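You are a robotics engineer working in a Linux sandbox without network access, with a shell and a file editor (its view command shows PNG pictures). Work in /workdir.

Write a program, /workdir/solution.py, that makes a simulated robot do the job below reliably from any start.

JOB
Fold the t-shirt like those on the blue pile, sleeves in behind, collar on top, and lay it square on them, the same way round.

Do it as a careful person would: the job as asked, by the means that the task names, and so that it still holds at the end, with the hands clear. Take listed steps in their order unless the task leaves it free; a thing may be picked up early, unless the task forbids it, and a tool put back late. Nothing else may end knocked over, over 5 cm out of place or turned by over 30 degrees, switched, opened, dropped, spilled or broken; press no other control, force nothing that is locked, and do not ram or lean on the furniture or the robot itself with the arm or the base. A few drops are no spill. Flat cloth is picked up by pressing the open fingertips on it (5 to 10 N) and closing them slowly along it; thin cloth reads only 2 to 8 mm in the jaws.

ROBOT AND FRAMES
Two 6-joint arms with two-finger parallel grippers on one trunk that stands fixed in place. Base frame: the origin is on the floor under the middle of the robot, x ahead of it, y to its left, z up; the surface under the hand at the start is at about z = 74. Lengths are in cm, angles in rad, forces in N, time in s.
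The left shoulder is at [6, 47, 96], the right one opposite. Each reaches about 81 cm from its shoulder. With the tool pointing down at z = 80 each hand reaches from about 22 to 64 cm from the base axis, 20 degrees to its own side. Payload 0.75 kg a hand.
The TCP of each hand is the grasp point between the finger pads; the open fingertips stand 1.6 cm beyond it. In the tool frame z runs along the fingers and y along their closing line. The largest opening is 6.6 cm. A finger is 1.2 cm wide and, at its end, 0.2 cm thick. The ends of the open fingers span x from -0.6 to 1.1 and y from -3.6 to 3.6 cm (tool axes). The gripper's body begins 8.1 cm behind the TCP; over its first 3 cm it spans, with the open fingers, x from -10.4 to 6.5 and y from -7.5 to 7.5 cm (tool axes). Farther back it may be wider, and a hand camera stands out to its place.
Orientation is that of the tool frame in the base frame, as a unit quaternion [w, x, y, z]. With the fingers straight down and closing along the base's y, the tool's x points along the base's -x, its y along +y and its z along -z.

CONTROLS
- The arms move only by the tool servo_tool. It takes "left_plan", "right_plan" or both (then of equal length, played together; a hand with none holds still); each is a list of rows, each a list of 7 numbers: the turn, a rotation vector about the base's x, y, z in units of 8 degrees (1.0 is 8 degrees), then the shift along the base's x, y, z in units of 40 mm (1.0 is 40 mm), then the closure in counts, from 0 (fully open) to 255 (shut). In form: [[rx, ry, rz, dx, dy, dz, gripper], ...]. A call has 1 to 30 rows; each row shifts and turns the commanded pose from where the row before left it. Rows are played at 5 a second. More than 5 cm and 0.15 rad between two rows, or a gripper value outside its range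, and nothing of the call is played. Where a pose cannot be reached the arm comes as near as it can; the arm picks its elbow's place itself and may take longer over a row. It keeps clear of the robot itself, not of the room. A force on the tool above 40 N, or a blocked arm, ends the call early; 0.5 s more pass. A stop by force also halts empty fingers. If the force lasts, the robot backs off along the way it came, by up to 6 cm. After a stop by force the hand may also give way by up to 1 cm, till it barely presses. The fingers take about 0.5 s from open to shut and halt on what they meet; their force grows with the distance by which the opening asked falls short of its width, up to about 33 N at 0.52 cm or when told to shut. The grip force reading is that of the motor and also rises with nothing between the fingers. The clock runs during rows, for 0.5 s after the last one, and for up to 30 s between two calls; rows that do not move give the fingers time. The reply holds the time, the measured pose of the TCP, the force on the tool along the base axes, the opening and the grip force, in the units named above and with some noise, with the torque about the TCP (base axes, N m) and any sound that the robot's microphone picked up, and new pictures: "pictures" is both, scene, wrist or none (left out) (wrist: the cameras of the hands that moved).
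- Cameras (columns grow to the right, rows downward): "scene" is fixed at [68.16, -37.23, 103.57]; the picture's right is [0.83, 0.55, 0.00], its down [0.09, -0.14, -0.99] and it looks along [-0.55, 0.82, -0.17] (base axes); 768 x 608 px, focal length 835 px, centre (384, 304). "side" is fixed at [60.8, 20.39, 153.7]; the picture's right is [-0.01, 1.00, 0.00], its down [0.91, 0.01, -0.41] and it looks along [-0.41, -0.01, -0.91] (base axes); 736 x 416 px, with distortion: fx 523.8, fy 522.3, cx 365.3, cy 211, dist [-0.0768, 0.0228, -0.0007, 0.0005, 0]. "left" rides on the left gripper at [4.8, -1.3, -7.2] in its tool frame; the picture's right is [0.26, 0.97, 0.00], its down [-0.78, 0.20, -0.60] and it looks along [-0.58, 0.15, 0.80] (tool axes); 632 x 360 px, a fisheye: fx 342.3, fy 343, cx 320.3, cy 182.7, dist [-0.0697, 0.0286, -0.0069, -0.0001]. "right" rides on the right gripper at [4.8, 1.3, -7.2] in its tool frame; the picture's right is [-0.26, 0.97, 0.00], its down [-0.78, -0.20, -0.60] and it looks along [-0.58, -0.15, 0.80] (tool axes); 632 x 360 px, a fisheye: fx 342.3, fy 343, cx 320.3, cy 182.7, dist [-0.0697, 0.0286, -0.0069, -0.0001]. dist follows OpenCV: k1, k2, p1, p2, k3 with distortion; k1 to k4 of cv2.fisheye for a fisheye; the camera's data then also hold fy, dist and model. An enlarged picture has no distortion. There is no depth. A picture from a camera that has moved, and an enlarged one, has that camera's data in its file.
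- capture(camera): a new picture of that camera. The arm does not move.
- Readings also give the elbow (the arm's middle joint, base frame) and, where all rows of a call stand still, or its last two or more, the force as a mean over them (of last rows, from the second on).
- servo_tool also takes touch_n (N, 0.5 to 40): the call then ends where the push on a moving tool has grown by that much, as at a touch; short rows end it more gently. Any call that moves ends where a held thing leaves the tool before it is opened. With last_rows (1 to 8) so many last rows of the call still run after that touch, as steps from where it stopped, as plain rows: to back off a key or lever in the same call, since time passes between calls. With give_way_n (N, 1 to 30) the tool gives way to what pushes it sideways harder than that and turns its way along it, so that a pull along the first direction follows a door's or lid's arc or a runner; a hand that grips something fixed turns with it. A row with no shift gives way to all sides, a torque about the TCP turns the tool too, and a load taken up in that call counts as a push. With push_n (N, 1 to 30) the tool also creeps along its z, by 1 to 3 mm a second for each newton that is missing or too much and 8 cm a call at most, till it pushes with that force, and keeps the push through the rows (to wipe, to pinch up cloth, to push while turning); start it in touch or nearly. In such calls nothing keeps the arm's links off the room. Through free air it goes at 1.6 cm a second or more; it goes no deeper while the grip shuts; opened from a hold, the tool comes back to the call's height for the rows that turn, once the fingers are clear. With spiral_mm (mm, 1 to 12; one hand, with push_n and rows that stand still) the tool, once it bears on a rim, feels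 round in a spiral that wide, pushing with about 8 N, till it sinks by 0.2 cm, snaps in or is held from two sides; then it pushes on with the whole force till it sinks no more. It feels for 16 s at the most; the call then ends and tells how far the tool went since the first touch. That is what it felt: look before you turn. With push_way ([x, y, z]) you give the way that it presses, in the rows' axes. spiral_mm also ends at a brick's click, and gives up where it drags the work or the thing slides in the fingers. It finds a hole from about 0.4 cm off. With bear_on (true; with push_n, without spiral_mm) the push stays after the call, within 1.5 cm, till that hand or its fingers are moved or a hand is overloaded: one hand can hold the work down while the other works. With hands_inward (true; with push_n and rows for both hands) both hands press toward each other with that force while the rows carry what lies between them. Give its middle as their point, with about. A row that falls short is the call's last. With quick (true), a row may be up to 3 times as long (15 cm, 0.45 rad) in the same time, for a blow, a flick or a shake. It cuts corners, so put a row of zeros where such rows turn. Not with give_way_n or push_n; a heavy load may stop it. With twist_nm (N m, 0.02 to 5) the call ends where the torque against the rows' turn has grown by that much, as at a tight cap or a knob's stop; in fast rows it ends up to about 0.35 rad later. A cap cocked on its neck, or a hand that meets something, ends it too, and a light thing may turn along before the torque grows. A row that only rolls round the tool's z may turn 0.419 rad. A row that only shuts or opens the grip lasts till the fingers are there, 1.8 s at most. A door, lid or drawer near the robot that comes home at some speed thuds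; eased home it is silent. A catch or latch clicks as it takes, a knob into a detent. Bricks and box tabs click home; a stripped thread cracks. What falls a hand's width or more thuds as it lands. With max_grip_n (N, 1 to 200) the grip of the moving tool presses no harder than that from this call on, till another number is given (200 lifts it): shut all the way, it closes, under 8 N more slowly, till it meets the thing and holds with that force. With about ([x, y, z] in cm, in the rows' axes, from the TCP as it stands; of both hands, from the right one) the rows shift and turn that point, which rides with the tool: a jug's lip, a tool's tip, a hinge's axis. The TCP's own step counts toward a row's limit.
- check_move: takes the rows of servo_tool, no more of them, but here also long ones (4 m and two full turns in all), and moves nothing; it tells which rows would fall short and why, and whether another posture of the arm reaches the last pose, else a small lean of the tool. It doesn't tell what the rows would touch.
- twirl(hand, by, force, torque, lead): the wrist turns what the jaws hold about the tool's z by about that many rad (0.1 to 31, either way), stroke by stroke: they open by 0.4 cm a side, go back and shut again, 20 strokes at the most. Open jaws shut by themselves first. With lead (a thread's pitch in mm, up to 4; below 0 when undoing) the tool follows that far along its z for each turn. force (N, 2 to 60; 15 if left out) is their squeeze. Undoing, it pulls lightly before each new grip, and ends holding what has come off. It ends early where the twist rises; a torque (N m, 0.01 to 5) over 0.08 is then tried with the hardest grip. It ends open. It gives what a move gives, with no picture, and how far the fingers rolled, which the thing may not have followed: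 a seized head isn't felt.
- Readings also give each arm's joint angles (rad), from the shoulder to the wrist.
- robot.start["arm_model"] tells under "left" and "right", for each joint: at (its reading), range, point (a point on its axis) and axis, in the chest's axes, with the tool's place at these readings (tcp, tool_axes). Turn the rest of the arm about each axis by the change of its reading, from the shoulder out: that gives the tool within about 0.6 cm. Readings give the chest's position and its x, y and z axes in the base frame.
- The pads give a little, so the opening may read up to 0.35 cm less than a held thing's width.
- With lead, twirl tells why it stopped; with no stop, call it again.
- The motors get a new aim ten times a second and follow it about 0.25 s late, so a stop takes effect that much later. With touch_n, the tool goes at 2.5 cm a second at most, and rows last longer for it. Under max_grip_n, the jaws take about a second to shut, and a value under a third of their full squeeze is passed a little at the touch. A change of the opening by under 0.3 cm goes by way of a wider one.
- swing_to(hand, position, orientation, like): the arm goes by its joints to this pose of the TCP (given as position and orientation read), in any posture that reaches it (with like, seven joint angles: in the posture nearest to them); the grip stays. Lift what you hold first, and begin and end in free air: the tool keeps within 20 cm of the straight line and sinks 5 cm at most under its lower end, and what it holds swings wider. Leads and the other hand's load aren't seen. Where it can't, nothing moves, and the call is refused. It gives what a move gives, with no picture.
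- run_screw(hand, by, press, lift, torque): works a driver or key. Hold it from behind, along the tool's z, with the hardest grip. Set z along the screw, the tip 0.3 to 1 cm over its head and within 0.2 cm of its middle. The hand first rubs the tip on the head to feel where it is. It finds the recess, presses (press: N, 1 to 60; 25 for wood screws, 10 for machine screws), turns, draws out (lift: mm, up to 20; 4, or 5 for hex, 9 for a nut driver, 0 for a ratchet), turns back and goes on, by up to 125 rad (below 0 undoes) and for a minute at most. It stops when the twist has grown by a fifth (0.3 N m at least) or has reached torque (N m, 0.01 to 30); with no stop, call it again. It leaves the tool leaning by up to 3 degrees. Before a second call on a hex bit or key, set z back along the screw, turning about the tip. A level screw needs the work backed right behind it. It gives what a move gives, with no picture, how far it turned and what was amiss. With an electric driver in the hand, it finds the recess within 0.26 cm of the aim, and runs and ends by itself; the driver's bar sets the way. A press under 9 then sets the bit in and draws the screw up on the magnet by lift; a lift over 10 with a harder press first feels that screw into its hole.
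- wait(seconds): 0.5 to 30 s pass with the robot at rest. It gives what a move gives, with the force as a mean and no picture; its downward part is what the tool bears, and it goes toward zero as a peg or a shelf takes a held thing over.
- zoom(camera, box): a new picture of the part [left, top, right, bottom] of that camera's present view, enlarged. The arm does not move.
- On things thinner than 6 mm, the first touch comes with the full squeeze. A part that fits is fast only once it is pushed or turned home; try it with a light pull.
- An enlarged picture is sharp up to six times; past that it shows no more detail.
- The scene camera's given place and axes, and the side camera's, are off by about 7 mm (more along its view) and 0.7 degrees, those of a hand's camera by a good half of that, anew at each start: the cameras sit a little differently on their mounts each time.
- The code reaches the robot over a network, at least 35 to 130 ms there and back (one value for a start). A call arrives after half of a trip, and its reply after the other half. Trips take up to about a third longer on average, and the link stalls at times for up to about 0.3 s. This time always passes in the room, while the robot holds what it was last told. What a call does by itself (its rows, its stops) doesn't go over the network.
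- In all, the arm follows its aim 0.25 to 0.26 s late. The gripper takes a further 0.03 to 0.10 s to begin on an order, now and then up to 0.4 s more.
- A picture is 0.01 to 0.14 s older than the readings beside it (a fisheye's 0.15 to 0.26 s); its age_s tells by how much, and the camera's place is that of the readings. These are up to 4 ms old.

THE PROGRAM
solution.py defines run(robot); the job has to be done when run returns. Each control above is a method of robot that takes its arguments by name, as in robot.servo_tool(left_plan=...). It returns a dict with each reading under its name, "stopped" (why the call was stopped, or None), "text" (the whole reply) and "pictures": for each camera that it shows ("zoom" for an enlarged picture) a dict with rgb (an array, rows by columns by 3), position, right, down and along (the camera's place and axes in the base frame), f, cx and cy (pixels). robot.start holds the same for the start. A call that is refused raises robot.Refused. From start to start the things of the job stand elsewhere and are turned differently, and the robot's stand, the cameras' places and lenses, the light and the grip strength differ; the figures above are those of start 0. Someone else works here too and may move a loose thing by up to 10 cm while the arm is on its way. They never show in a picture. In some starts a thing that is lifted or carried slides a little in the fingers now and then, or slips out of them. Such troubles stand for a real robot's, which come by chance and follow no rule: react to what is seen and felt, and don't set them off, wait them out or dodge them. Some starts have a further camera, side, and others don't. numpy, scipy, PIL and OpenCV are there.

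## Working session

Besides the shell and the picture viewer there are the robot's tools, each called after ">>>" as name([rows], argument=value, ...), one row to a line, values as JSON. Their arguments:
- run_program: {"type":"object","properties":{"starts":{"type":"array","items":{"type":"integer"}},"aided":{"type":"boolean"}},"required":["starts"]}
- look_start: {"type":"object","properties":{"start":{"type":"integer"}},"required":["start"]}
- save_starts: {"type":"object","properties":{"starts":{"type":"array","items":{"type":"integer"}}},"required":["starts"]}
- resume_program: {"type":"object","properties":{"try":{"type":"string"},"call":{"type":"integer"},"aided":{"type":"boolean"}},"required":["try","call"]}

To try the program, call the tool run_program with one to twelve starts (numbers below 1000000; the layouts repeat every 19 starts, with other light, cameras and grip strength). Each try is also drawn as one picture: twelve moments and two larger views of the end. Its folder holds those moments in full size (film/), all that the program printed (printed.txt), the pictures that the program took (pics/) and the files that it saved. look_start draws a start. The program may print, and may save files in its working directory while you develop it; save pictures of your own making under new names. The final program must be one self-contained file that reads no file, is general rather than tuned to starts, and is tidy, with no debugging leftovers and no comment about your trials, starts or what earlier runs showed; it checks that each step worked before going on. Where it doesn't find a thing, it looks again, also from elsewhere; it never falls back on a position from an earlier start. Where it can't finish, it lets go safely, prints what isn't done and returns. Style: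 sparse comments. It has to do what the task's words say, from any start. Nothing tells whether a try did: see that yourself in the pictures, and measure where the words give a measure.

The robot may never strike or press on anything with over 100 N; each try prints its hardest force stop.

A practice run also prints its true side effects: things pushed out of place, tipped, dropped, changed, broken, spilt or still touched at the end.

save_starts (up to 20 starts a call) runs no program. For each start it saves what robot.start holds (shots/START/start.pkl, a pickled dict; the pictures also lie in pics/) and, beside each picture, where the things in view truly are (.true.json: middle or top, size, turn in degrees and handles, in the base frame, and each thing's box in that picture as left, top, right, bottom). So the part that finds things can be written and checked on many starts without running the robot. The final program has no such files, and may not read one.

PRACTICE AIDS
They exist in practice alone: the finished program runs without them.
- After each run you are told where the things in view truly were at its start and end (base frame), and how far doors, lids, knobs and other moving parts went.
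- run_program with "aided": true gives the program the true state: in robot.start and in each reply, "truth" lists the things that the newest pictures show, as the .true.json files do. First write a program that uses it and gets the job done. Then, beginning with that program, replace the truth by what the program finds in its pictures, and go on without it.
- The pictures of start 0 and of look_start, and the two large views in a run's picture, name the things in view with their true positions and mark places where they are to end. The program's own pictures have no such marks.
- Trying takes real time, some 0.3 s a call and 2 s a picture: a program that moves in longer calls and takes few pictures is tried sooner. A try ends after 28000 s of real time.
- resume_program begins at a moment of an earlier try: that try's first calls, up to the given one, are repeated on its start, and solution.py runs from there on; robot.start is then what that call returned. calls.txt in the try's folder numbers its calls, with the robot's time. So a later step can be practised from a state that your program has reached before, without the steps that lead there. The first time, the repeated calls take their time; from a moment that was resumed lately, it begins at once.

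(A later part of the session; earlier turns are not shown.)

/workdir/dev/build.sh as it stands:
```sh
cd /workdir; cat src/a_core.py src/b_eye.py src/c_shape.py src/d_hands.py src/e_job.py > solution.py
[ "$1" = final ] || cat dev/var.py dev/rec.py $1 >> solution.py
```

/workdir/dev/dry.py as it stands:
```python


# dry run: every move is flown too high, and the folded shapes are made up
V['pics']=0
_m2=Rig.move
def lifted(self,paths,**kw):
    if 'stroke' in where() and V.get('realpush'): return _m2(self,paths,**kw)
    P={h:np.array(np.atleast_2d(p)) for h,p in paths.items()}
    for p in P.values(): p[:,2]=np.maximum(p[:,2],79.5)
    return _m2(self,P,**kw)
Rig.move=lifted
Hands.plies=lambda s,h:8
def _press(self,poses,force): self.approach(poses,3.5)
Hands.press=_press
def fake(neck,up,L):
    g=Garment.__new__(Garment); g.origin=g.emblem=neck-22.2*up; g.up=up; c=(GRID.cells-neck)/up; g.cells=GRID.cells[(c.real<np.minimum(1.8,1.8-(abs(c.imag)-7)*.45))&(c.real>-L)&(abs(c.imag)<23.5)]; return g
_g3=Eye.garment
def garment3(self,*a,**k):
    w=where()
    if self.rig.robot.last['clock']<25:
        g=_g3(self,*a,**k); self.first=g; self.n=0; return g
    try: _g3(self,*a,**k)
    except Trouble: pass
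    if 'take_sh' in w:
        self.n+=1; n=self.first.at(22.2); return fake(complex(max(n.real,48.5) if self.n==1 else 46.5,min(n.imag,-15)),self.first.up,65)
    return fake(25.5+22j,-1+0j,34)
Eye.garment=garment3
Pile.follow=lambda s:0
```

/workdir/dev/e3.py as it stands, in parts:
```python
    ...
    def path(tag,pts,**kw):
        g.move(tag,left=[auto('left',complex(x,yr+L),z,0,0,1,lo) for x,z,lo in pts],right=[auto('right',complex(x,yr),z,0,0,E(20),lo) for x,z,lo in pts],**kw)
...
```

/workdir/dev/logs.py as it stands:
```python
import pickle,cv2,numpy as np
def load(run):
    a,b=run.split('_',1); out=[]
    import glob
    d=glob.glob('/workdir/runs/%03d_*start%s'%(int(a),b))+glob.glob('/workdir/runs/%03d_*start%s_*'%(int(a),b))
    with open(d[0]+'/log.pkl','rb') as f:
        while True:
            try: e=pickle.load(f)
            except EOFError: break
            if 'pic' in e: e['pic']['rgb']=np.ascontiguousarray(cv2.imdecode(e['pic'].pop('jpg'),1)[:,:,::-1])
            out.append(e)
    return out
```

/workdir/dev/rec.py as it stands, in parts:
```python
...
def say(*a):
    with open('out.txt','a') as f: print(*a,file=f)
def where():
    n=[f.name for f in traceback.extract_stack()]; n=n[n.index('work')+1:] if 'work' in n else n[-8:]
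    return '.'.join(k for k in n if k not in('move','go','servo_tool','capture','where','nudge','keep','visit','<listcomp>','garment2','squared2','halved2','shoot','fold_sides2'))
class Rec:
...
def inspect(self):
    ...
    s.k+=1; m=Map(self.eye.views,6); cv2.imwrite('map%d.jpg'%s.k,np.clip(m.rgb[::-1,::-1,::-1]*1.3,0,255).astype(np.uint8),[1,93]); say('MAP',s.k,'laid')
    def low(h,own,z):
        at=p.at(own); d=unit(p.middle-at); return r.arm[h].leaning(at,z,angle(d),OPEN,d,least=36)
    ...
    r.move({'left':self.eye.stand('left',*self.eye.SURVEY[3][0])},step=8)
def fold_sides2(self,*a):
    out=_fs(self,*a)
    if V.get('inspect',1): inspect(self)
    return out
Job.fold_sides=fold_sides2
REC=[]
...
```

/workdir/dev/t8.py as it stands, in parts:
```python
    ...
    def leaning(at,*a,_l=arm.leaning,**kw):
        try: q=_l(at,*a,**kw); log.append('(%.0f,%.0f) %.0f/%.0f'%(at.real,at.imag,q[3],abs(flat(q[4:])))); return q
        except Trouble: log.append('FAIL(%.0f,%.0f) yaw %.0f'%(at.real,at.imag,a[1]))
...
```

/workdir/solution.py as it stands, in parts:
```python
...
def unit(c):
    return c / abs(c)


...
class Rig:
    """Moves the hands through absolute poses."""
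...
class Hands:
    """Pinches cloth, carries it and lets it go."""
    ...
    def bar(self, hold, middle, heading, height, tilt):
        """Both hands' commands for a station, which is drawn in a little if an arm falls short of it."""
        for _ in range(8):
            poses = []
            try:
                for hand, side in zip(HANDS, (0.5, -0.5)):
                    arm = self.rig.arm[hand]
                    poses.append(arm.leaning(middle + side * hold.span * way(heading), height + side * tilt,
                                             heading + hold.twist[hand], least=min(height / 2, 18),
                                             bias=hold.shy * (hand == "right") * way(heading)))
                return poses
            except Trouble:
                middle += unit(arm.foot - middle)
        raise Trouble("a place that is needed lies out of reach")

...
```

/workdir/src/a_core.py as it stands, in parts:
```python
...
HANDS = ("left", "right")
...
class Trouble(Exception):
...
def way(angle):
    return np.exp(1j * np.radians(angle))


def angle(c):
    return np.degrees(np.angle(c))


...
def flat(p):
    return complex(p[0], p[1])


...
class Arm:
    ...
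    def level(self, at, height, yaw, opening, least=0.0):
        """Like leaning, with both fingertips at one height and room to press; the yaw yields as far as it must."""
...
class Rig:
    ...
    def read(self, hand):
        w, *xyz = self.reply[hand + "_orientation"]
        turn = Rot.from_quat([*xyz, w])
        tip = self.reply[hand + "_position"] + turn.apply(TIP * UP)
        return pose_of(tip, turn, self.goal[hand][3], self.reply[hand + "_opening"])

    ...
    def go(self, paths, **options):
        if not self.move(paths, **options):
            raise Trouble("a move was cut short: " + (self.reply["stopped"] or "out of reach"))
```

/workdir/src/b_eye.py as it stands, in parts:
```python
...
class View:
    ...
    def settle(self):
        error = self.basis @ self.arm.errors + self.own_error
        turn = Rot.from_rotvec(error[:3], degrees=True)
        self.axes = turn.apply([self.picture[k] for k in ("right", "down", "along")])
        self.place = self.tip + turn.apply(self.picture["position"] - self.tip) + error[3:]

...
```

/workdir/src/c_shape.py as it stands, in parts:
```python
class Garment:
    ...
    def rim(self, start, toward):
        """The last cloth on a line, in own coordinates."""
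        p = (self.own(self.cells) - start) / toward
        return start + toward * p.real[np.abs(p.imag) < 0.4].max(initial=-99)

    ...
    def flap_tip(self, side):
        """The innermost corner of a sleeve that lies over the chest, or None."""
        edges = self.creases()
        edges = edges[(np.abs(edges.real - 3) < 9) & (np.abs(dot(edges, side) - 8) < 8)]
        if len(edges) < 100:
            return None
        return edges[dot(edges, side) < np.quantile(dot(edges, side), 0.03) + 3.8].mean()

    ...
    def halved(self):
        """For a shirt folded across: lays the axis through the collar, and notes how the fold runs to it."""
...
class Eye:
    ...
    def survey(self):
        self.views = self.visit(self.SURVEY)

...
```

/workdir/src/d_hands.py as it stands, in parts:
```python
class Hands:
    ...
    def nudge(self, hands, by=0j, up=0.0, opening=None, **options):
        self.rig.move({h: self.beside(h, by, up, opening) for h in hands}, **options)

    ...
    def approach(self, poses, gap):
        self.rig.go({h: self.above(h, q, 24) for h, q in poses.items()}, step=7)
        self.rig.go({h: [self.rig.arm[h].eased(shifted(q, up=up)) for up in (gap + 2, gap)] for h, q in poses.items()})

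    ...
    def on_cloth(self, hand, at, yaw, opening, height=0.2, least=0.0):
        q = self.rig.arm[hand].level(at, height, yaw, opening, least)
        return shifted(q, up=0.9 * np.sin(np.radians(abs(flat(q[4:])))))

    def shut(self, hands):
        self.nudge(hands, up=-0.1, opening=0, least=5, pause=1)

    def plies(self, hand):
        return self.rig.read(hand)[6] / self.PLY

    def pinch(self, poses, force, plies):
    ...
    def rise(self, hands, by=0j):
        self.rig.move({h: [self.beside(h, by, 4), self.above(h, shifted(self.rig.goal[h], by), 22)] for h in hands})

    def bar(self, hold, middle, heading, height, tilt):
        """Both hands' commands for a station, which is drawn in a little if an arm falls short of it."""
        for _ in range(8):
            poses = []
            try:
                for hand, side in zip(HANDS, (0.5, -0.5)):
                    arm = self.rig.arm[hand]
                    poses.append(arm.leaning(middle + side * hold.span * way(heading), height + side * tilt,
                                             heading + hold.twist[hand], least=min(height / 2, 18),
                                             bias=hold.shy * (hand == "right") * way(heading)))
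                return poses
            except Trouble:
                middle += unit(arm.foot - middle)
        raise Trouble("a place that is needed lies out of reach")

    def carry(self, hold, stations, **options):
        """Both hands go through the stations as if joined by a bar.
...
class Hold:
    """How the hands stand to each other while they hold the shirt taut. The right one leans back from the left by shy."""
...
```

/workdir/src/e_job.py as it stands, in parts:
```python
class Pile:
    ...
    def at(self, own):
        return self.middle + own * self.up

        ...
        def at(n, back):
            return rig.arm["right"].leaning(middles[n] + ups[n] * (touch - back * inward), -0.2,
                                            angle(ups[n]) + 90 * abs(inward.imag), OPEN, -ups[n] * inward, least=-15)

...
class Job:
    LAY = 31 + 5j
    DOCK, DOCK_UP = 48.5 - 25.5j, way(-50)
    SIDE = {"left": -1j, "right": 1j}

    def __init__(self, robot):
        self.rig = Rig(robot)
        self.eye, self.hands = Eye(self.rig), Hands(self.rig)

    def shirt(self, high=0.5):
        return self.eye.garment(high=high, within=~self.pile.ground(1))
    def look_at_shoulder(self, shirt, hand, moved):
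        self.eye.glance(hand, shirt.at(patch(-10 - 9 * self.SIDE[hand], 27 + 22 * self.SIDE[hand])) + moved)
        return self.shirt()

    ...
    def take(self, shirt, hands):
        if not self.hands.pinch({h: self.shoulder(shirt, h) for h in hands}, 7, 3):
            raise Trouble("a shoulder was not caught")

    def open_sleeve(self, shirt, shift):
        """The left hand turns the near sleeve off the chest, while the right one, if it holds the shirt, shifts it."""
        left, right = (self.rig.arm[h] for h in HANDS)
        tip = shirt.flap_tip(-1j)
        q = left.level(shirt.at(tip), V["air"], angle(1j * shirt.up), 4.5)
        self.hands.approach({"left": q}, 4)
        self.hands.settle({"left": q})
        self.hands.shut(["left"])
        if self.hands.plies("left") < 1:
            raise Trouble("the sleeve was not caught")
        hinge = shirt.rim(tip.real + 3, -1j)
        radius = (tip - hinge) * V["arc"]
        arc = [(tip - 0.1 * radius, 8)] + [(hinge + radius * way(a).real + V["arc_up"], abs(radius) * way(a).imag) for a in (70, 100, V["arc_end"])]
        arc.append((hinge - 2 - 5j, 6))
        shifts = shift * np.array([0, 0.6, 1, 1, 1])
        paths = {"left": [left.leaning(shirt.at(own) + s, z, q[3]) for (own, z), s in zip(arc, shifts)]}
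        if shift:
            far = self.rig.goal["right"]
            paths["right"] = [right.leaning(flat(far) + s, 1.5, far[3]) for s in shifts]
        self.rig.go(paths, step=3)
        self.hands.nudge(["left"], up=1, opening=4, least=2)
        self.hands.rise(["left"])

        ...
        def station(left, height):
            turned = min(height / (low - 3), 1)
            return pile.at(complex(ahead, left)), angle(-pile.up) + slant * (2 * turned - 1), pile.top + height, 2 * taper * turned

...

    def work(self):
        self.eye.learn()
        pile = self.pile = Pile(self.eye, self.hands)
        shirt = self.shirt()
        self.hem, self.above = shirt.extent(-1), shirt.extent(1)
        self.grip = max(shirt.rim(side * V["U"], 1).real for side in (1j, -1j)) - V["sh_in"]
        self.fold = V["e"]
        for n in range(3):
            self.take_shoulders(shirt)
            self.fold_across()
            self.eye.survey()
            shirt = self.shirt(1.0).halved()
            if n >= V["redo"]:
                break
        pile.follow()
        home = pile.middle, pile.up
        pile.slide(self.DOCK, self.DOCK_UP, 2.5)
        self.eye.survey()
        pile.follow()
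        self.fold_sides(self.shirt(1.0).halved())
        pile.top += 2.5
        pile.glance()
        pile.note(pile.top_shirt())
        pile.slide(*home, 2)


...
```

```bash
cd /workdir && grep '    T ' runs/012_start20/out.txt | tail -1; grep '    P1 ' runs/012_start20/out.txt | tail -1; mkdir -p old/r12 && cp src/*.py dev/rec.py dev/var.py old/r12/ && python - <<'E'
import re
s=open('src/e_job.py').read()
a=s.index('    def open_sleeve'); b=s.index('    def work')
new='''    def open_sleeve(self, shirt):
        """The left hand turns the near sleeve off the chest."""
        arm = self.rig.arm["left"]
        tip = shirt.flap_tip(-1j)
        q = arm.level(shirt.at(tip), V["air"], angle(1j * shirt.up), 4.5)
        self.hands.approach({"left": q}, 4)
        self.hands.settle({"left": q})
        self.hands.shut(["left"])
        if self.hands.plies("left") < 1:
            raise Trouble("the sleeve was not caught")
        hinge = shirt.rim(tip.real + 3, -1j)
        radius = (tip - hinge) * 1.5
        arc = [(tip - 0.1 * radius, 8)] + [(hinge + radius * way(a).real + 2, abs(radius) * way(a).imag) for a in (70, 100, 130)]
        end = shirt.at(hinge - 2 - 6j)
        self.rig.go({"left": [arm.leaning(shirt.at(own), z, q[3]) for own, z in arc]
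                     + [arm.leaning(complex(max(end.real, 22.5), end.imag), 8, q[3])]}, step=3)
        self.hands.nudge(["left"], up=1, opening=4, least=2)
        self.hands.rise(["left"])

    def drag(self, hand, to):
        start = self.rig.goal[hand]
        self.rig.go({hand: self.rig.arm[hand].leaning(to, 1.5, start[3])}, step=3)
        return to - flat(start)

    def take_shoulders(self, shirt):
        shift = complex(49.5 - shirt.at(20).real, min(0, -13 - shirt.at(20).imag))
        shift *= shift.real > 3
        if shift:
            self.take(shirt, ["right"])
            shirt = self.look_at_shoulder(shirt, "left", self.drag("right", flat(self.rig.goal["right"]) + shift))
        self.open_sleeve(shirt)
        shirt = self.look_at_shoulder(shirt, "left", 0)
        self.take(shirt, ["left"])
        if not shift:
            near = self.rig.goal["left"]
            moved = self.drag("left", complex(min(near[0], 26.5), min(near[1], -13)))
            self.take(self.look_at_shoulder(shirt, "right", moved), ["right"])

    def drape_across(self, hold):
        hold.span = 2 * V["U"] - V["bite"] + V["stretch"]
        hold.twist = {"left": -90 - V["tw"], "right": -90 + V["tw"]}
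        end = self.LAY + 0.5j * hold.span
        middle, heading, *_ = hold.station
        top, under = self.grip + self.fold, self.hem - self.fold
        hem = end + top - under
        self.hands.carry(hold, [(middle + 5j, heading, 18, 0), (42 + 10j, min(heading.real, 130), 48, 0),
                                (hem - V["back"], 90, top + under + 5, 0)], pause=10)
        self.hands.carry(hold, [(hem + x, 90, top + under + z, 0) for x, z in V["path1"]]
                         + [(end + top + 1.5, 90, top + 0.5, 0)], step=V["speed"])
        self.hands.carry(hold, [(end + top - 2, 90, top - 1, 0), (end + 4, 90, 5, 0), (end, 90, 0.8, 0)], step=3.5)

    def fold_across(self):
        self.drape_across(Hold(self.rig, 0))
        self.hands.nudge(HANDS, -0.5, 1, opening=V["bite"], least=3)
        self.hands.rise(HANDS)

    def drape_sides(self, hold, ahead):
        pile = self.pile
        landing = pile.width / 2 - V["sbite"] / 2 + V["out"]

        def stations(*places):
            return [(pile.at(complex(ahead, left)), angle(-pile.up), pile.top + height, V["tilt"] * (height > 15))
                    for left, height in places]

        self.hands.carry(hold, [(46 + 0j, 80, 50, 0)] + stations(V["path2"][0]), pause=3)
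        self.hands.carry(hold, stations(*V["path2"][1:]), step=V["speed2"])
        self.hands.carry(hold, stations(*V["path3"], (landing - 3, 5), (landing, 1.5)), step=3.5)

    def fold_sides(self, shirt):
        pile, bite = self.pile, V["sbite"]
        lines = [1j * (pile.width / 2 + wide) for wide in V["wide"]]
        fold = shirt.rim(lines[0], -1)
        left, right = fold + V["f_in"], lines[1] + self.hem + 2 * fold.real - 1.8 - V["h_in"]
        right = min(right, shirt.rim(lines[1], 1) - 4, key=np.real)
        along = angle(-shirt.up)
        poses = {"left": self.hands.on_cloth("left", shirt.at(left), along - 180, bite, 0.4),
                 "right": self.hands.on_cloth("right", shirt.at(right), along, bite, 0.4, 20)}
        if not self.hands.pinch(poses, V["sforce"], 7):
            raise Trouble("the shirt was not caught")
        hold = Hold(self.rig, abs(left - right) + V["stretch2"], 18)
        middle, heading, *_ = hold.station
        self.hands.carry(hold, [(middle + 2j, heading, 12, 0)])
        self.hands.carry(hold, [(middle + 3j, heading, 30, 0), (44 + 4j, 50, 48, 0)])
        self.drape_sides(hold, ((left + right).real + shirt.below - self.above) / 2 + V["ahead"])
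        self.hands.nudge(HANDS, 1j * pile.up, opening=2.5, least=3)
        self.hands.rise(HANDS, 4j * pile.up)

'''
s=s[:a]+new+s[b:]
s=s.replace('''        for n in range(3):
            self.take_shoulders(shirt)
            self.fold_across()
            self.eye.survey()
            shirt = self.shirt(1.0).halved()
            if n >= V["redo"]:
                break
''','''        self.take_shoulders(shirt)
        self.fold_across()
        self.eye.survey()
        self.shirt(1.0).halved()
''').replace('48.5 - 25.5j, way(-50)','48 - 24.5j, way(-62)')
open('src/e_job.py','w').write(s)

r=open('dev/rec.py').read()
a=r.index("    def low(h,own,z)"); b=r.index("def fold_sides2")
r=r[:a]+r[b:]
r=r.replace("    if V.get('inspect',1): inspect(self)\n","    if V.get('inspect',1): inspect(self)\n    if V.get('quit',1): raise Trouble('quit')\n")
r=r.replace("REC=[]\n",'''REC=[]
def ff(z): return '(%.1f,%.1f)'%(z.real,z.imag)
def report(name,var,o):
    T=REC[0].seen.get('T')
    if not T: return
    cs=sorted(map(o,T['corners']),key=lambda z:np.angle(z)%6.283)
    say('   NOTE',name,REC[0].n,var,'|',*map(ff,cs),'neck',ff(o(T['neck'])),'top %.1f'%(T['top_z']-(74 if name=='A' else 77.9)),'own',*[ff(o(p)) for p in T['own_corners']],T.get('lies_open'))
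_da=Job.drape_across; _ds=Job.drape_sides
def da2(self,hold):
    for var in V.get('As',['']):
        for k in var.split(): V.update(NAMED[k])
        _da(self,hold)
        if 'T' in REC[0].seen:
            n=flat(REC[0].seen['T']['neck']); report('A',var+' n'+ff(n-hold.station[0]),lambda p:(n+22.2-flat(p)))
def ds2(self,hold,ahead):
    for i,var in enumerate(V.get('Ss',[''])):
        for k in var.split(): V.update(NAMED[k])
        if i: self.hands.carry(hold,[(hold.station[0],hold.station[1],35,0)])
        _ds(self,hold,ahead)
        P=REC[0].seen.get('P1')
        if P: report('S',var,lambda p:(flat(p)-flat(P['centre']))/way(P['yaw']+90))
Job.drape_across=da2; Job.drape_sides=ds2
''').replace("'fold_sides2'))","'fold_sides2','da2','ds2'))")
open('dev/rec.py','w').write(r)
E
cat > dev/var.py <<'E'


V=dict(U=19.5,sh_in=2.2,bite=3.5,air=1.1,stretch=3,tw=12,speed=3,sbite=6,f_in=2.5,h_in=2,sforce=13,stretch2=1.2,
 back=8,path1=[],wide=(0.3,-0.3),out=1.3,ahead=0,e=12.3,tilt=0,speed2=3.5)
NAMED=dict(
 s1=dict(stretch=1.5),s3=dict(stretch=3),s4=dict(stretch=4.5),
 t0=dict(tw=0),t12=dict(tw=12),t30=dict(tw=30),tm=dict(tw=-15),
 dir=dict(back=2,path1=[]),
 dr7=dict(back=8,path1=[(-7,0),(16,-6.5)]),
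 dr3=dict(back=8,path1=[(-7,0),(13,-2),(18,-8)]),
 dr14=dict(back=8,path1=[(-5,-3),(27,-14)]),
 a=dict(path2=[(20,38),(0,33),(-25,25.5)],path3=[(-13,27)]),
 b=dict(path2=[(20,38),(8,29),(-22,25)],path3=[(-13,27)]),
 c=dict(path2=[(20,38),(5,27),(-28,21)],path3=[(-14,26)]),
 d=dict(path2=[(20,38),(10,33),(-19,30),(-19,26)],path3=[(-12,26)]),
 o=dict(path2=[(4,47),(-16.5,26.5)],path3=[(-13,25.5)]),
)
V.update(NAMED['a'])
A1=['s3 dr7','s1 dir','s4 dir','s3 dr3']
A2=['s3 dr14','s4 dr7','s3 dr7 t0','s3 dr7 t12']
A3=['s3 dir','s3 dr7 tm','s3 dr7 t30','s4 dr14 t12']
VARIANTS={
1:dict(As=A1,Ss=list('abcd')),
2:dict(As=A2,Ss=list('bcda')),
13:dict(As=A3,Ss=list('cdab')),
8:dict(As=A1,Ss=list('dabc')),
4:dict(As=A2,Ss=list('aocb')),
9:dict(As=A3,Ss=list('bodc')),
14:dict(As=A1,Ss=list('coda')),
16:dict(As=A2,Ss=list('doab')),
6:dict(As=A3,Ss=list('abcd'),stretch2=2.2),
15:dict(As=A1,Ss=list('bcda'),stretch2=2.2),
11:dict(As=A2,Ss=list('cdab'),f_in=1.6),
7:dict(As=A3,Ss=list('dabc'),f_in=1.6),
}
E
sh dev/build.sh dev/dry.py && for k in 11_12 12_20 12_23; do python dev/fake.py $k; grep 'TROUBLE\|STOP' /tmp/f/out.txt | sort | uniq -c; done; grep 'drape' /tmp/f/out.txt | cut -c1-120 | sed 's/err.*//' | tail -32
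```

```text
    T centre=[49.2,-41.1,79.4] corners=[[65.7,-29.6,79.9],[38.3,-26.0,80.7],[33.2,-52.6,80.1],[64.4,-57.6,78.0]] top_z=83.2 own_corners=[[63.2,-30.7,78.1],[58.7,-37.2,78.0],[52.3,-38.7,78.0],[47.5,-34.1,78.7]] lies_open=0.29 neck=[66.4,-45.6,78.6]
    P1 centre=[51.9,-40.8,76.9] yaw=-97.0 tilt=0
      1    TROUBLE take_shoulders.look_at_shoulder.shirt.garment3.garment.__init__._t ('the print of a shirt is not to be seen',)
Not done: a place that is needed lies out of reach
12_20 48.6 4.818089485168457
      1    TROUBLE fold_across.drape_across.carry.bar._t ('a place that is needed lies out of reach',)
      8    TROUBLE fold_across.drape_across.carry.bar.leaning._t ('a place that is needed lies out of reach',)
      1    TROUBLE take_shoulders.look_at_shoulder.shirt.garment3.garment.__init__._t ('the print of a shirt is not to be seen',)Traceback (most recent call last):
  File "/workdir/dev/fake.py", line 33, in <module>
    t=time.time(); f=Fake(k); solution.run(f); print(k,f.o['clock'],time.time()-t)
                              ~~~~~~~~~~~~^^^
  File "/workdir/solution.py", line 1101, in run
    REC[:]=[Rec(robot)]; _run(REC[0])
                         ~~~~^^^^^^^^
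  File "/workdir/solution.py", line 954, in run
    Job(robot).work()
    ~~~~~~~~~~~~~~~^^
  File "/workdir/solution.py", line 936, in work
    self.take_shoulders(shirt)
    ~~~~~~~~~~~~~~~~~~~^^^^^^^
  File "/workdir/solution.py", line 872, in take_shoulders
    self.open_sleeve(shirt)
    ~~~~~~~~~~~~~~~~^^^^^^^
  File "/workdir/solution.py", line 845, in open_sleeve
    tip = shirt.flap_tip(-1j)
  File "/workdir/solution.py", line 1052, in flap2
    t=_ft(self,side); say('   tip',t and np.round(t,1),'extent %.1f %.1f'%(self.extent(1),self.extent(-1))); return t
  File "/workdir/solution.py", line 540, in flap_tip
    edges = self.creases()
  File "/workdir/solution.py", line 534, in creases
    grey = cv2.GaussianBlur(np.log(self.top.rgb.mean(-1) + 5), (0, 0), 1.2)
                                   ^^^^^^^^
AttributeError: 'Garment' object has no attribute 'top'
Traceback (most recent call last):
  File "/workdir/dev/fake.py", line 33, in <module>
    t=time.time(); f=Fake(k); solution.run(f); print(k,f.o['clock'],time.time()-t)
                              ~~~~~~~~~~~~^^^
  File "/workdir/solution.py", line 1101, in run
    REC[:]=[Rec(robot)]; _run(REC[0])
                         ~~~~^^^^^^^^
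  File "/workdir/solution.py", line 954, in run
    Job(robot).work()
    ~~~~~~~~~~~~~~~^^
  File "/workdir/solution.py", line 936, in work
    self.take_shoulders(shirt)
    ~~~~~~~~~~~~~~~~~~~^^^^^^^
  File "/workdir/solution.py", line 872, in take_shoulders
    self.open_sleeve(shirt)
    ~~~~~~~~~~~~~~~~^^^^^^^
  File "/workdir/solution.py", line 845, in open_sleeve
    tip = shirt.flap_tip(-1j)
  File "/workdir/solution.py", line 1052, in flap2
    t=_ft(self,side); say('   tip',t and np.round(t,1),'extent %.1f %.1f'%(self.extent(1),self.extent(-1))); return t
  File "/workdir/solution.py", line 540, in flap_tip
    edges = self.creases()
  File "/workdir/solution.py", line 534, in creases
    grey = cv2.GaussianBlur(np.log(self.top.rgb.mean(-1) + 5), (0, 0), 1.2)
                                   ^^^^^^^^
AttributeError: 'Garment' object has no attribute 'top'
```

```bash
cd /workdir && python - <<'E'
s=open('dev/dry.py').read()
s=s.replace("return g\n_g3","g.flap_tip=lambda side:1.4-7j; return g\n_g3")
open('dev/dry.py','w').write(s)
E
cat > dev/t9.py <<'E'
import sys,pickle; sys.path.insert(0,'/workdir')
import numpy as np, solution as S
from solution import *
S.say=lambda *a:0
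class R: start=pickle.load(open('shots/1/start.pkl','rb'))
rig=Rig(R); H=Hands(rig)
def show(hold,st):
    out=[]
    for a,b in zip(st,st[1:]):
        for s in np.linspace(np.array(a,complex),np.array(b,complex),3)[:]:
            try:
                l,r=H.bar(hold,s[0],*s[1:].real); d=abs((flat(l)+flat(r))/2-s[0])
                out.append('%d/%d%s'%(np.hypot(*l[4:6]),np.hypot(*r[4:6]),'!%d'%d if d>.5 else ''))
            except Trouble: out.append('XX')
        out.append('|')
    return ' '.join(out)
hold=Hold(rig,38.5); hold.twist={'left':-102,'right':-78}
end=31+5j+19.25j; top,under=28.7,30.2; hem=end+top-under
for tw in(12,30,-15):
  hold.twist={'left':-90-tw,'right':-90+tw}
  for k in('dir','dr7','dr3','dr14'):
    v=NAMED[k]; print(tw,k,show(hold,[(42+10j,90,48,0),(hem-v['back'],90,top+under+5,0)]+[(hem+x,90,top+under+z,0) for x,z in v['path1']]+[(end+top+1.5,90,top+.5,0)]))
print('turn',show(hold,[(45-8j,180,18,0),(42+10j,130,48,0),(hem-8,90,64,0)]))
hold=Hold(rig,25,18); hold.twist={'left':-180,'right':0}
for dock,up in((48-24.5j,-62),(47-23j,-70)):
  for k in 'abcdo':
    v=NAMED[k]; print(dock,k,show(hold,[(44+4j,50,48,0),(46,80,50,0)]+[(dock+1j*l*way(up),180+up,h+3.9,0) for l,h in v['path2']+v['path3']+[(12.6,1.5)]]))
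E
sh dev/build.sh; python dev/t9.py
```

```text
12 dir 17/35 24/54 41/74 | 41/74 18/56 14/62 |
12 dr7 17/35 24/50 41/72 | 41/72 39/65 32/59 | 32/59 20/62 23/69 | 23/69 17/59 14/62 |
12 dr3 17/35 24/50 41/72 | 41/72 39/65 32/59 | 32/59 26/65 29/74 | 29/74 27/72 21/69 | 21/69 17/62 14/62 |
12 dr14 17/35 24/50 41/72 | 41/72 32/62 23/57 | 23/57 18/59 27/74 | 27/74 18/65 14/62 |
30 dir 17/36 23/54 42/75 | 42/75 17/56 14/62 |
30 dr7 17/36 23/51 42/72 | 42/72 39/65 32/60 | 32/60 20/62 23/69 | 23/69 17/60 14/62 |
30 dr3 17/36 23/51 42/72 | 42/72 39/65 32/60 | 32/60 26/65 29/74 | 29/74 26/72 20/69 | 20/69 17/63 14/62 |
30 dr14 17/36 23/51 42/72 | 42/72 33/63 23/57 | 23/57 18/59 26/74 | 26/74 17/66 14/62 |
-15 dir 18/36 23/53 41/74 | 41/74 17/56 14/62 |
-15 dr7 18/36 24/50 41/72 | 41/72 39/65 32/60 | 32/60 20/63 23/69 | 23/69 18/60 14/62 |
-15 dr3 18/36 24/50 41/72 | 41/72 39/65 32/60 | 32/60 26/65 29/74 | 29/74 27/72 21/69 | 21/69 17/63 14/62 |
-15 dr14 18/36 24/50 41/72 | 41/72 32/63 23/56 | 23/56 17/59 26/74 | 26/74 18/65 14/62 |
turn XX 16/43 17/56 | 17/56 23/57 41/72 |
(48-24.5j) a 45/35 41/35 41/39 | 41/39 53/45 74/62 | 74/62 63/36 56/22 | 56/22 52/20 53/16 | 53/16 51/18 48/19 | 48/19 36/18 35/19 |
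(48-24.5j) b 45/35 41/35 41/39 | 41/39 53/45 74/62 | 74/62 63/42 52/25 | 52/25 48/20 53/17 | 53/17 50/18 48/19 | 48/19 36/18 35/19 |
(48-24.5j) c 45/35 41/35 41/39 | 41/39 53/45 74/62 | 74/62 59/36 48/20 | 48/20 46/18 54/15 | 54/15 49/17 47/19 | 47/19 35/17 35/19 |
(48-24.5j) d 45/35 41/35 41/39 | 41/39 53/45 74/62 | 74/62 65/47 59/34 | 59/34 53/21 55/19 | 55/19 54/18 50/18 | 50/18 47/18 47/19 | 47/19 35/17 35/19 |
(48-24.5j) o 45/35 41/35 41/39 | 41/39 57/39 81/44 | 81/44 59/21 51/18 | 51/18 47/18 47/19 | 47/19 35/17 35/19 |
(47-23j) a 45/35 41/35 41/39 | 41/39 56/43 81/55 | 81/55 62/33 50/24 | 50/24 43/23 41/21 | 41/21 39/21 39/22 | 39/22 33/19 38/18 |
(47-23j) b 45/35 41/35 41/39 | 41/39 56/43 81/55 | 81/55 62/39 52/23 | 52/23 42/22 38/21 | 38/21 38/21 39/22 | 39/22 33/19 38/18 |
(47-23j) c 45/35 41/35 41/39 | 41/39 56/43 81/55 | 81/55 59/33 48/22 | 48/22 37/21 36/19 | 36/19 37/20 38/21 | 38/21 32/19 38/18 |
(47-23j) d 45/35 41/35 41/39 | 41/39 56/43 81/55 | 81/55 69/41 59/28 | 59/28 47/24 43/22 | 43/22 42/22 38/21 | 38/21 38/21 38/22 | 38/22 32/19 38/18 |
(47-23j) o 45/35 41/35 41/39 | 41/39 56/37 78/41 | 78/41 53/24 39/21 | 39/21 38/21 38/21 | 38/21 32/19 38/18 |
```

```bash
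cd /workdir && sh dev/build.sh dev/dry.py && for k in 11_12 12_23 12_20; do python dev/fake.py $k; grep 'TROUBLE\|STOP' /tmp/f/out.txt | sort | uniq -c; done; cut -c1-130 /tmp/f/out.txt | sed 's/err.*//' | tail -22; grep -n 'take_sh.*shut' runs/012_start20/out.txt | cut -c1-130
```

```text
Not done: quit
11_12 159.4 7.591095685958862
      1    TROUBLE _t ('quit',)
      1    TROUBLE shirt.garment3.garment.__init__._t ('the print of a shirt is not to be seen',)
      1    TROUBLE take_shoulders.look_at_shoulder.shirt.garment3.garment.__init__._t ('the print of a shirt is not to be seen',)
Not done: a place that is needed lies out of reach
12_23 75.99999999999997 5.0916290283203125
      1    TROUBLE fold_across.drape_across.carry.bar._t ('a place that is needed lies out of reach',)
      8    TROUBLE fold_across.drape_across.carry.bar.leaning._t ('a place that is needed lies out of reach',)
      2    TROUBLE take_shoulders.look_at_shoulder.shirt.garment3.garment.__init__._t ('the print of a shirt is not to be seen',)
Not done: a place that is needed lies out of reach
12_20 48.6 4.932333946228027
      1    TROUBLE fold_across.drape_across.carry.bar._t ('a place that is needed lies out of reach',)
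      8    TROUBLE fold_across.drape_across.carry.bar.leaning._t ('a place that is needed lies out of reach',)
MAP 2 take_shoulders.look_at_shoulder.shirt.garment3
   seen take_shoulders.look_at_shoulder.shirt.garment3 (50.5+5.5j) ang -87.4
   SHOULDER left [23.9 -6.j 19.6-17.j 18.7-19.j 17.6-21.j]
36 take_shoulders.take.pinch._press.approach.lifted t=34/4 l p=[ 32.4 -12.3  24.8] yaw=78 ln=30 
37 take_shoulders.take.pinch._press.approach.lifted t=36/4 l p=[ 32.2 -11.9   5.5] yaw=78 ln=22 
38 take_shoulders.take.pinch.shut.lifted t=38/4 l p=[ 32.2 -11.9   5.5] yaw=78 ln=22 
39 take_shoulders.drag.lifted t=39/4 l p=[ 26.7 -13.5   5.5] yaw=79 ln=15 
MAP 3 take_shoulders.look_at_shoulder.shirt.garment3
   seen take_shoulders.look_at_shoulder.shirt.garment3 (46.3+4.1j) ang -92.2
   SHOULDER right [23.9 +6.3j 19.5+17.j  18.6+19.j  17.8+21.j ]
44 take_shoulders.take.pinch._press.approach.lifted t=45/5 r p=[ 62.9 -11.9  24.7] yaw=44 ln=32 
45 take_shoulders.take.pinch._press.approach.lifted t=47/5 r p=[66.2 -9.9  5.5] yaw=47 ln=44 
46 take_shoulders.take.pinch.shut.lifted t=49/5 r p=[66.2 -9.9  5.5] yaw=47 ln=44 
   TROUBLE fold_across.drape_across.carry.bar.leaning._t ('a place that is needed lies out of reach',)
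   TROUBLE fold_across.drape_across.carry.bar.leaning._t ('a place that is needed lies out of reach',)
   TROUBLE fold_across.drape_across.carry.bar.leaning._t ('a place that is needed lies out of reach',)
   TROUBLE fold_across.drape_across.carry.bar.leaning._t ('a place that is needed lies out of reach',)
   TROUBLE fold_across.drape_across.carry.bar.leaning._t ('a place that is needed lies out of reach',)
   TROUBLE fold_across.drape_across.carry.bar.leaning._t ('a place that is needed lies out of reach',)
   TROUBLE fold_across.drape_across.carry.bar.leaning._t ('a place that is needed lies out of reach',)
   TROUBLE fold_across.drape_across.carry.bar.leaning._t ('a place that is needed lies out of reach',)
   TROUBLE fold_across.drape_across.carry.bar._t ('a place that is needed lies out of reach',)
16:29 take_shoulders.open_sleeve.shut t=34/182 l p=[44.2  3.2  1.3] yaw=2 ln=4 err=[-0.4  0.3 -0.3] F=[-2.  2.  1.] op=0.26
30:44 take_shoulders.take.pinch.shut t=55/369 l p=[ 32.4 -12.3   1.1] yaw=79 ln=21 err=[0.2 0.  0.4] F=[-3.  8.  6.] op=0.43
42:58 take_shoulders.take.pinch.shut t=69/713 r p=[ 65.6 -13.4   1.3] yaw=52 ln=33 err=[-0.4  0.   0.4] F=[-6. -2.  4.] op=0.19
46:62 take_shoulders.take.pinch.shut t=74/889 r p=[ 65.9 -13.4   1.3] yaw=52 ln=33 err=[-0.2  0.   0.9] F=[-8. -3.  7.] op=0.29
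```

```bash
cd /workdir && python - <<'E'
s=open('src/e_job.py').read()
s=s.replace('''        hold.span = 2 * V["U"] - V["bite"] + V["stretch"]
        hold.twist = {"left": -90 - V["tw"], "right": -90 + V["tw"]}
        end = self.LAY + 0.5j * hold.span
        middle, heading, *_ = hold.station
''','''        middle, heading, *_ = hold.station
        self.hands.carry(hold, [(middle - 2 + 4j, heading, 18, 0)])
        hold.span = 2 * V["U"] - V["bite"] + V["stretch"]
        hold.twist = {"left": -90 - V["tw"], "right": -90 + V["tw"]}
        end = self.LAY + 0.5j * hold.span
''').replace('''[(middle + 5j, heading, 18, 0), (42 + 10j, min(heading.real, 130), 48, 0),
                                (hem''','''[(42 + 10j, min(heading.real, 130), 48, 0), (hem''').replace('Hold(self.rig, 0)','Hold(self.rig, 2 * V["U"] - V["bite"])')
open('src/e_job.py','w').write(s)
E
sh dev/build.sh dev/dry.py && for k in 11_12 12_23 12_20 12_26 12_32; do python dev/fake.py $k; grep 'TROUBLE\|STOP' /tmp/f/out.txt | grep -v 'print of' | sort | uniq -c; done; sh dev/build.sh
```

```text
Not done: quit
11_12 160.00000000000003 6.922539472579956
      1    TROUBLE _t ('quit',)
Not done: a place that is needed lies out of reach
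12_23 77.6 4.587952613830566
      1    TROUBLE fold_across.drape_across.carry.bar._t ('a place that is needed lies out of reach',)
      8    TROUBLE fold_across.drape_across.carry.bar.leaning._t ('a place that is needed lies out of reach',)
Not done: a place that is needed lies out of reach
12_20 50.2 4.455545902252197
      1    TROUBLE fold_across.drape_across.carry.bar._t ('a place that is needed lies out of reach',)
      8    TROUBLE fold_across.drape_across.carry.bar.leaning._t ('a place that is needed lies out of reach',)
Not done: a place that is needed lies out of reach
12_26 72.59999999999998 4.614522218704224
      1    TROUBLE fold_across.drape_across.carry.bar._t ('a place that is needed lies out of reach',)
      8    TROUBLE fold_across.drape_across.carry.bar.leaning._t ('a place that is needed lies out of reach',)
Not done: quit
12_32 248.0000000000001 7.344696283340454
      1    TROUBLE _t ('quit',)
```

```bash
cd /workdir && cat > dev/t10.py <<'E'
exec(open('dev/t9.py').read().split("hold=Hold(rig,38.5)")[0])
hold=Hold(rig,38.5); hold.twist={'left':-102,'right':-78}
for a,b in(((44-8j,180,18,0),(42+10j,130,48,0)),((42+10j,130,48,0),(21.5+24j,90,64,0))):
  for s in np.linspace(np.array(a),np.array(b),9):
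    o=[]
    for hand,side in zip(HANDS,(.5,-.5)):
        at=s[0]+side*38.5*way(s[1].real)
        try: q=rig.arm[hand].leaning(at,s[2].real,s[1].real+hold.twist[hand],least=min(s[2].real/2,18)); o.append((np.round(at),round(np.hypot(*q[4:6]))))
        except Trouble: o.append((np.round(at),'XX'))
    print(np.round(s),*['%s %s'%k for k in o])
E
python dev/t10.py; sh dev/build.sh dev/dry.py; sed -i 's/^        raise Trouble("a place that is needed lies out of reach")\n\n    def carry/X/' solution.py; python - <<'E'
s=open('/workdir/solution.py').read()
s=s.replace('''                middle += unit(arm.foot - middle)
''','''                print(hand,middle,heading,height);middle += unit(arm.foot - middle)
''')
open('/workdir/solution.py','w').write(s)
E
python dev/fake.py 12_20 | tail -12
```

```text
[ 44.-8.j 180.+0.j  18.+0.j   0.+0.j] (25-8j) 9 (63-8j) 33
[ 44.-6.j 174.+0.j  22.+0.j   0.+0.j] (25-4j) 11 (63-8j) 35
[ 44.-4.j 168.+0.j  26.+0.j   0.+0.j] (25+1j) 13 (62-8j) 37
[ 43.-1.j 161.+0.j  29.+0.j   0.+0.j] (25+5j) 15 (61-7j) 42
[ 43.+1.j 155.+0.j  33.+0.j   0.+0.j] (26+9j) 16 (60-7j) 44
[ 43.+3.j 149.+0.j  37.+0.j   0.+0.j] (26+13j) 18 (59-7j) 45
[ 42.+6.j 142.+0.j  40.+0.j   0.+0.j] (27+17j) 18 (58-6j) 51
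[ 42.+8.j 136.+0.j  44.+0.j   0.+0.j] (28+21j) 18 (56-6j) 54
[ 42.+10.j 130. +0.j  48. +0.j   0. +0.j] (30+25j) 18 (54-5j) 57
[ 42.+10.j 130. +0.j  48. +0.j   0. +0.j] (30+25j) 18 (54-5j) 57
[ 39.+12.j 125. +0.j  50. +0.j   0. +0.j] (28+28j) 18 (50-4j) 57
[ 37.+14.j 120. +0.j  52. +0.j   0. +0.j] (27+30j) 18 (46-3j) 57
[ 34.+15.j 115. +0.j  54. +0.j   0. +0.j] (26+33j) 18 (42-2j) 57
[ 32.+17.j 110. +0.j  56. +0.j   0. +0.j] (25+35j) 24 (38-1j) 57
[ 29.+19.j 105. +0.j  58. +0.j   0. +0.j] (24+37j) 27 (34+0j) 60
[ 27.+20.j 100. +0.j  60. +0.j   0. +0.j] (23+39j) 33 (30+2j) 63
[24.+22.j 95. +0.j 62. +0.j  0. +0.j] (22+41j) 39 (26+3j) 66
[22.+24.j 90. +0.j 64. +0.j  0. +0.j] (22+43j) 42 (22+5j) 72
left (21.320606434440325+24.25j) 90.0 64.48493467034092
left (20.761775916872555+25.07928188973047j) 90.0 64.48493467034092
left (20.202945399304785+25.90856377946094j) 90.0 64.48493467034092
left (19.644114881737014+26.73784566919141j) 90.0 64.48493467034092
left (19.085284364169244+27.567127558921882j) 90.0 64.48493467034092
left (18.526453846601473+28.396409448652353j) 90.0 64.48493467034092
left (17.967623329033703+29.225691338382823j) 90.0 64.48493467034092
left (17.408792811465933+30.054973228113294j) 90.0 64.48493467034092
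Not done: a place that is needed lies out of reach
12_20 50.2 4.70315408706665
```

```bash
cd /workdir && python - <<'E'
s=open('src/d_hands.py').read()
s=s.replace('''                    arm = self.rig.arm[hand]
                    poses.append(arm.leaning(middle + side * hold.span * way(heading), height + side * tilt,
                                             heading + hold.twist[hand], least=min(height / 2, 18),
                                             bias=hold.shy * (hand == "right") * way(heading)))''','''                    arm, at = self.rig.arm[hand], middle + side * hold.span * way(heading)
                    poses.append(arm.leaning(at, height + side * tilt, heading + hold.twist[hand], least=min(height / 2, 18),
                                             bias=hold.shy * (hand == "right") * way(heading)))''').replace("middle += unit(arm.foot - middle)","middle += unit(arm.foot - at) * np.sign(abs(arm.foot - at) - 30)")
open('src/d_hands.py','w').write(s)
E
sed -i 's/back=8/back=6.5/g;s/(-7,0)/(-6,0)/g' dev/var.py
sh dev/build.sh dev/dry.py && for k in 12_23 12_20 12_26 12_25 12_34; do python dev/fake.py $k; grep 'TROUBLE\|STOP' /tmp/f/out.txt | grep -v 'print of' | sort | uniq -c; done; sh dev/build.sh
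```

```text
Not done: quit
12_23 255.00000000000009 7.308857679367065
      1    TROUBLE _t ('quit',)
Not done: quit
12_20 242.00000000000003 7.1970744132995605
      1    TROUBLE _t ('quit',)
Not done: quit
12_26 251.80000000000013 7.556170225143433
      1    TROUBLE _t ('quit',)
Not done: quit
12_25 242.20000000000007 7.563513278961182
      1    TROUBLE _t ('quit',)
Not done: quit
12_34 243.2000000000001 7.59837794303894
      1    TROUBLE _t ('quit',)
```

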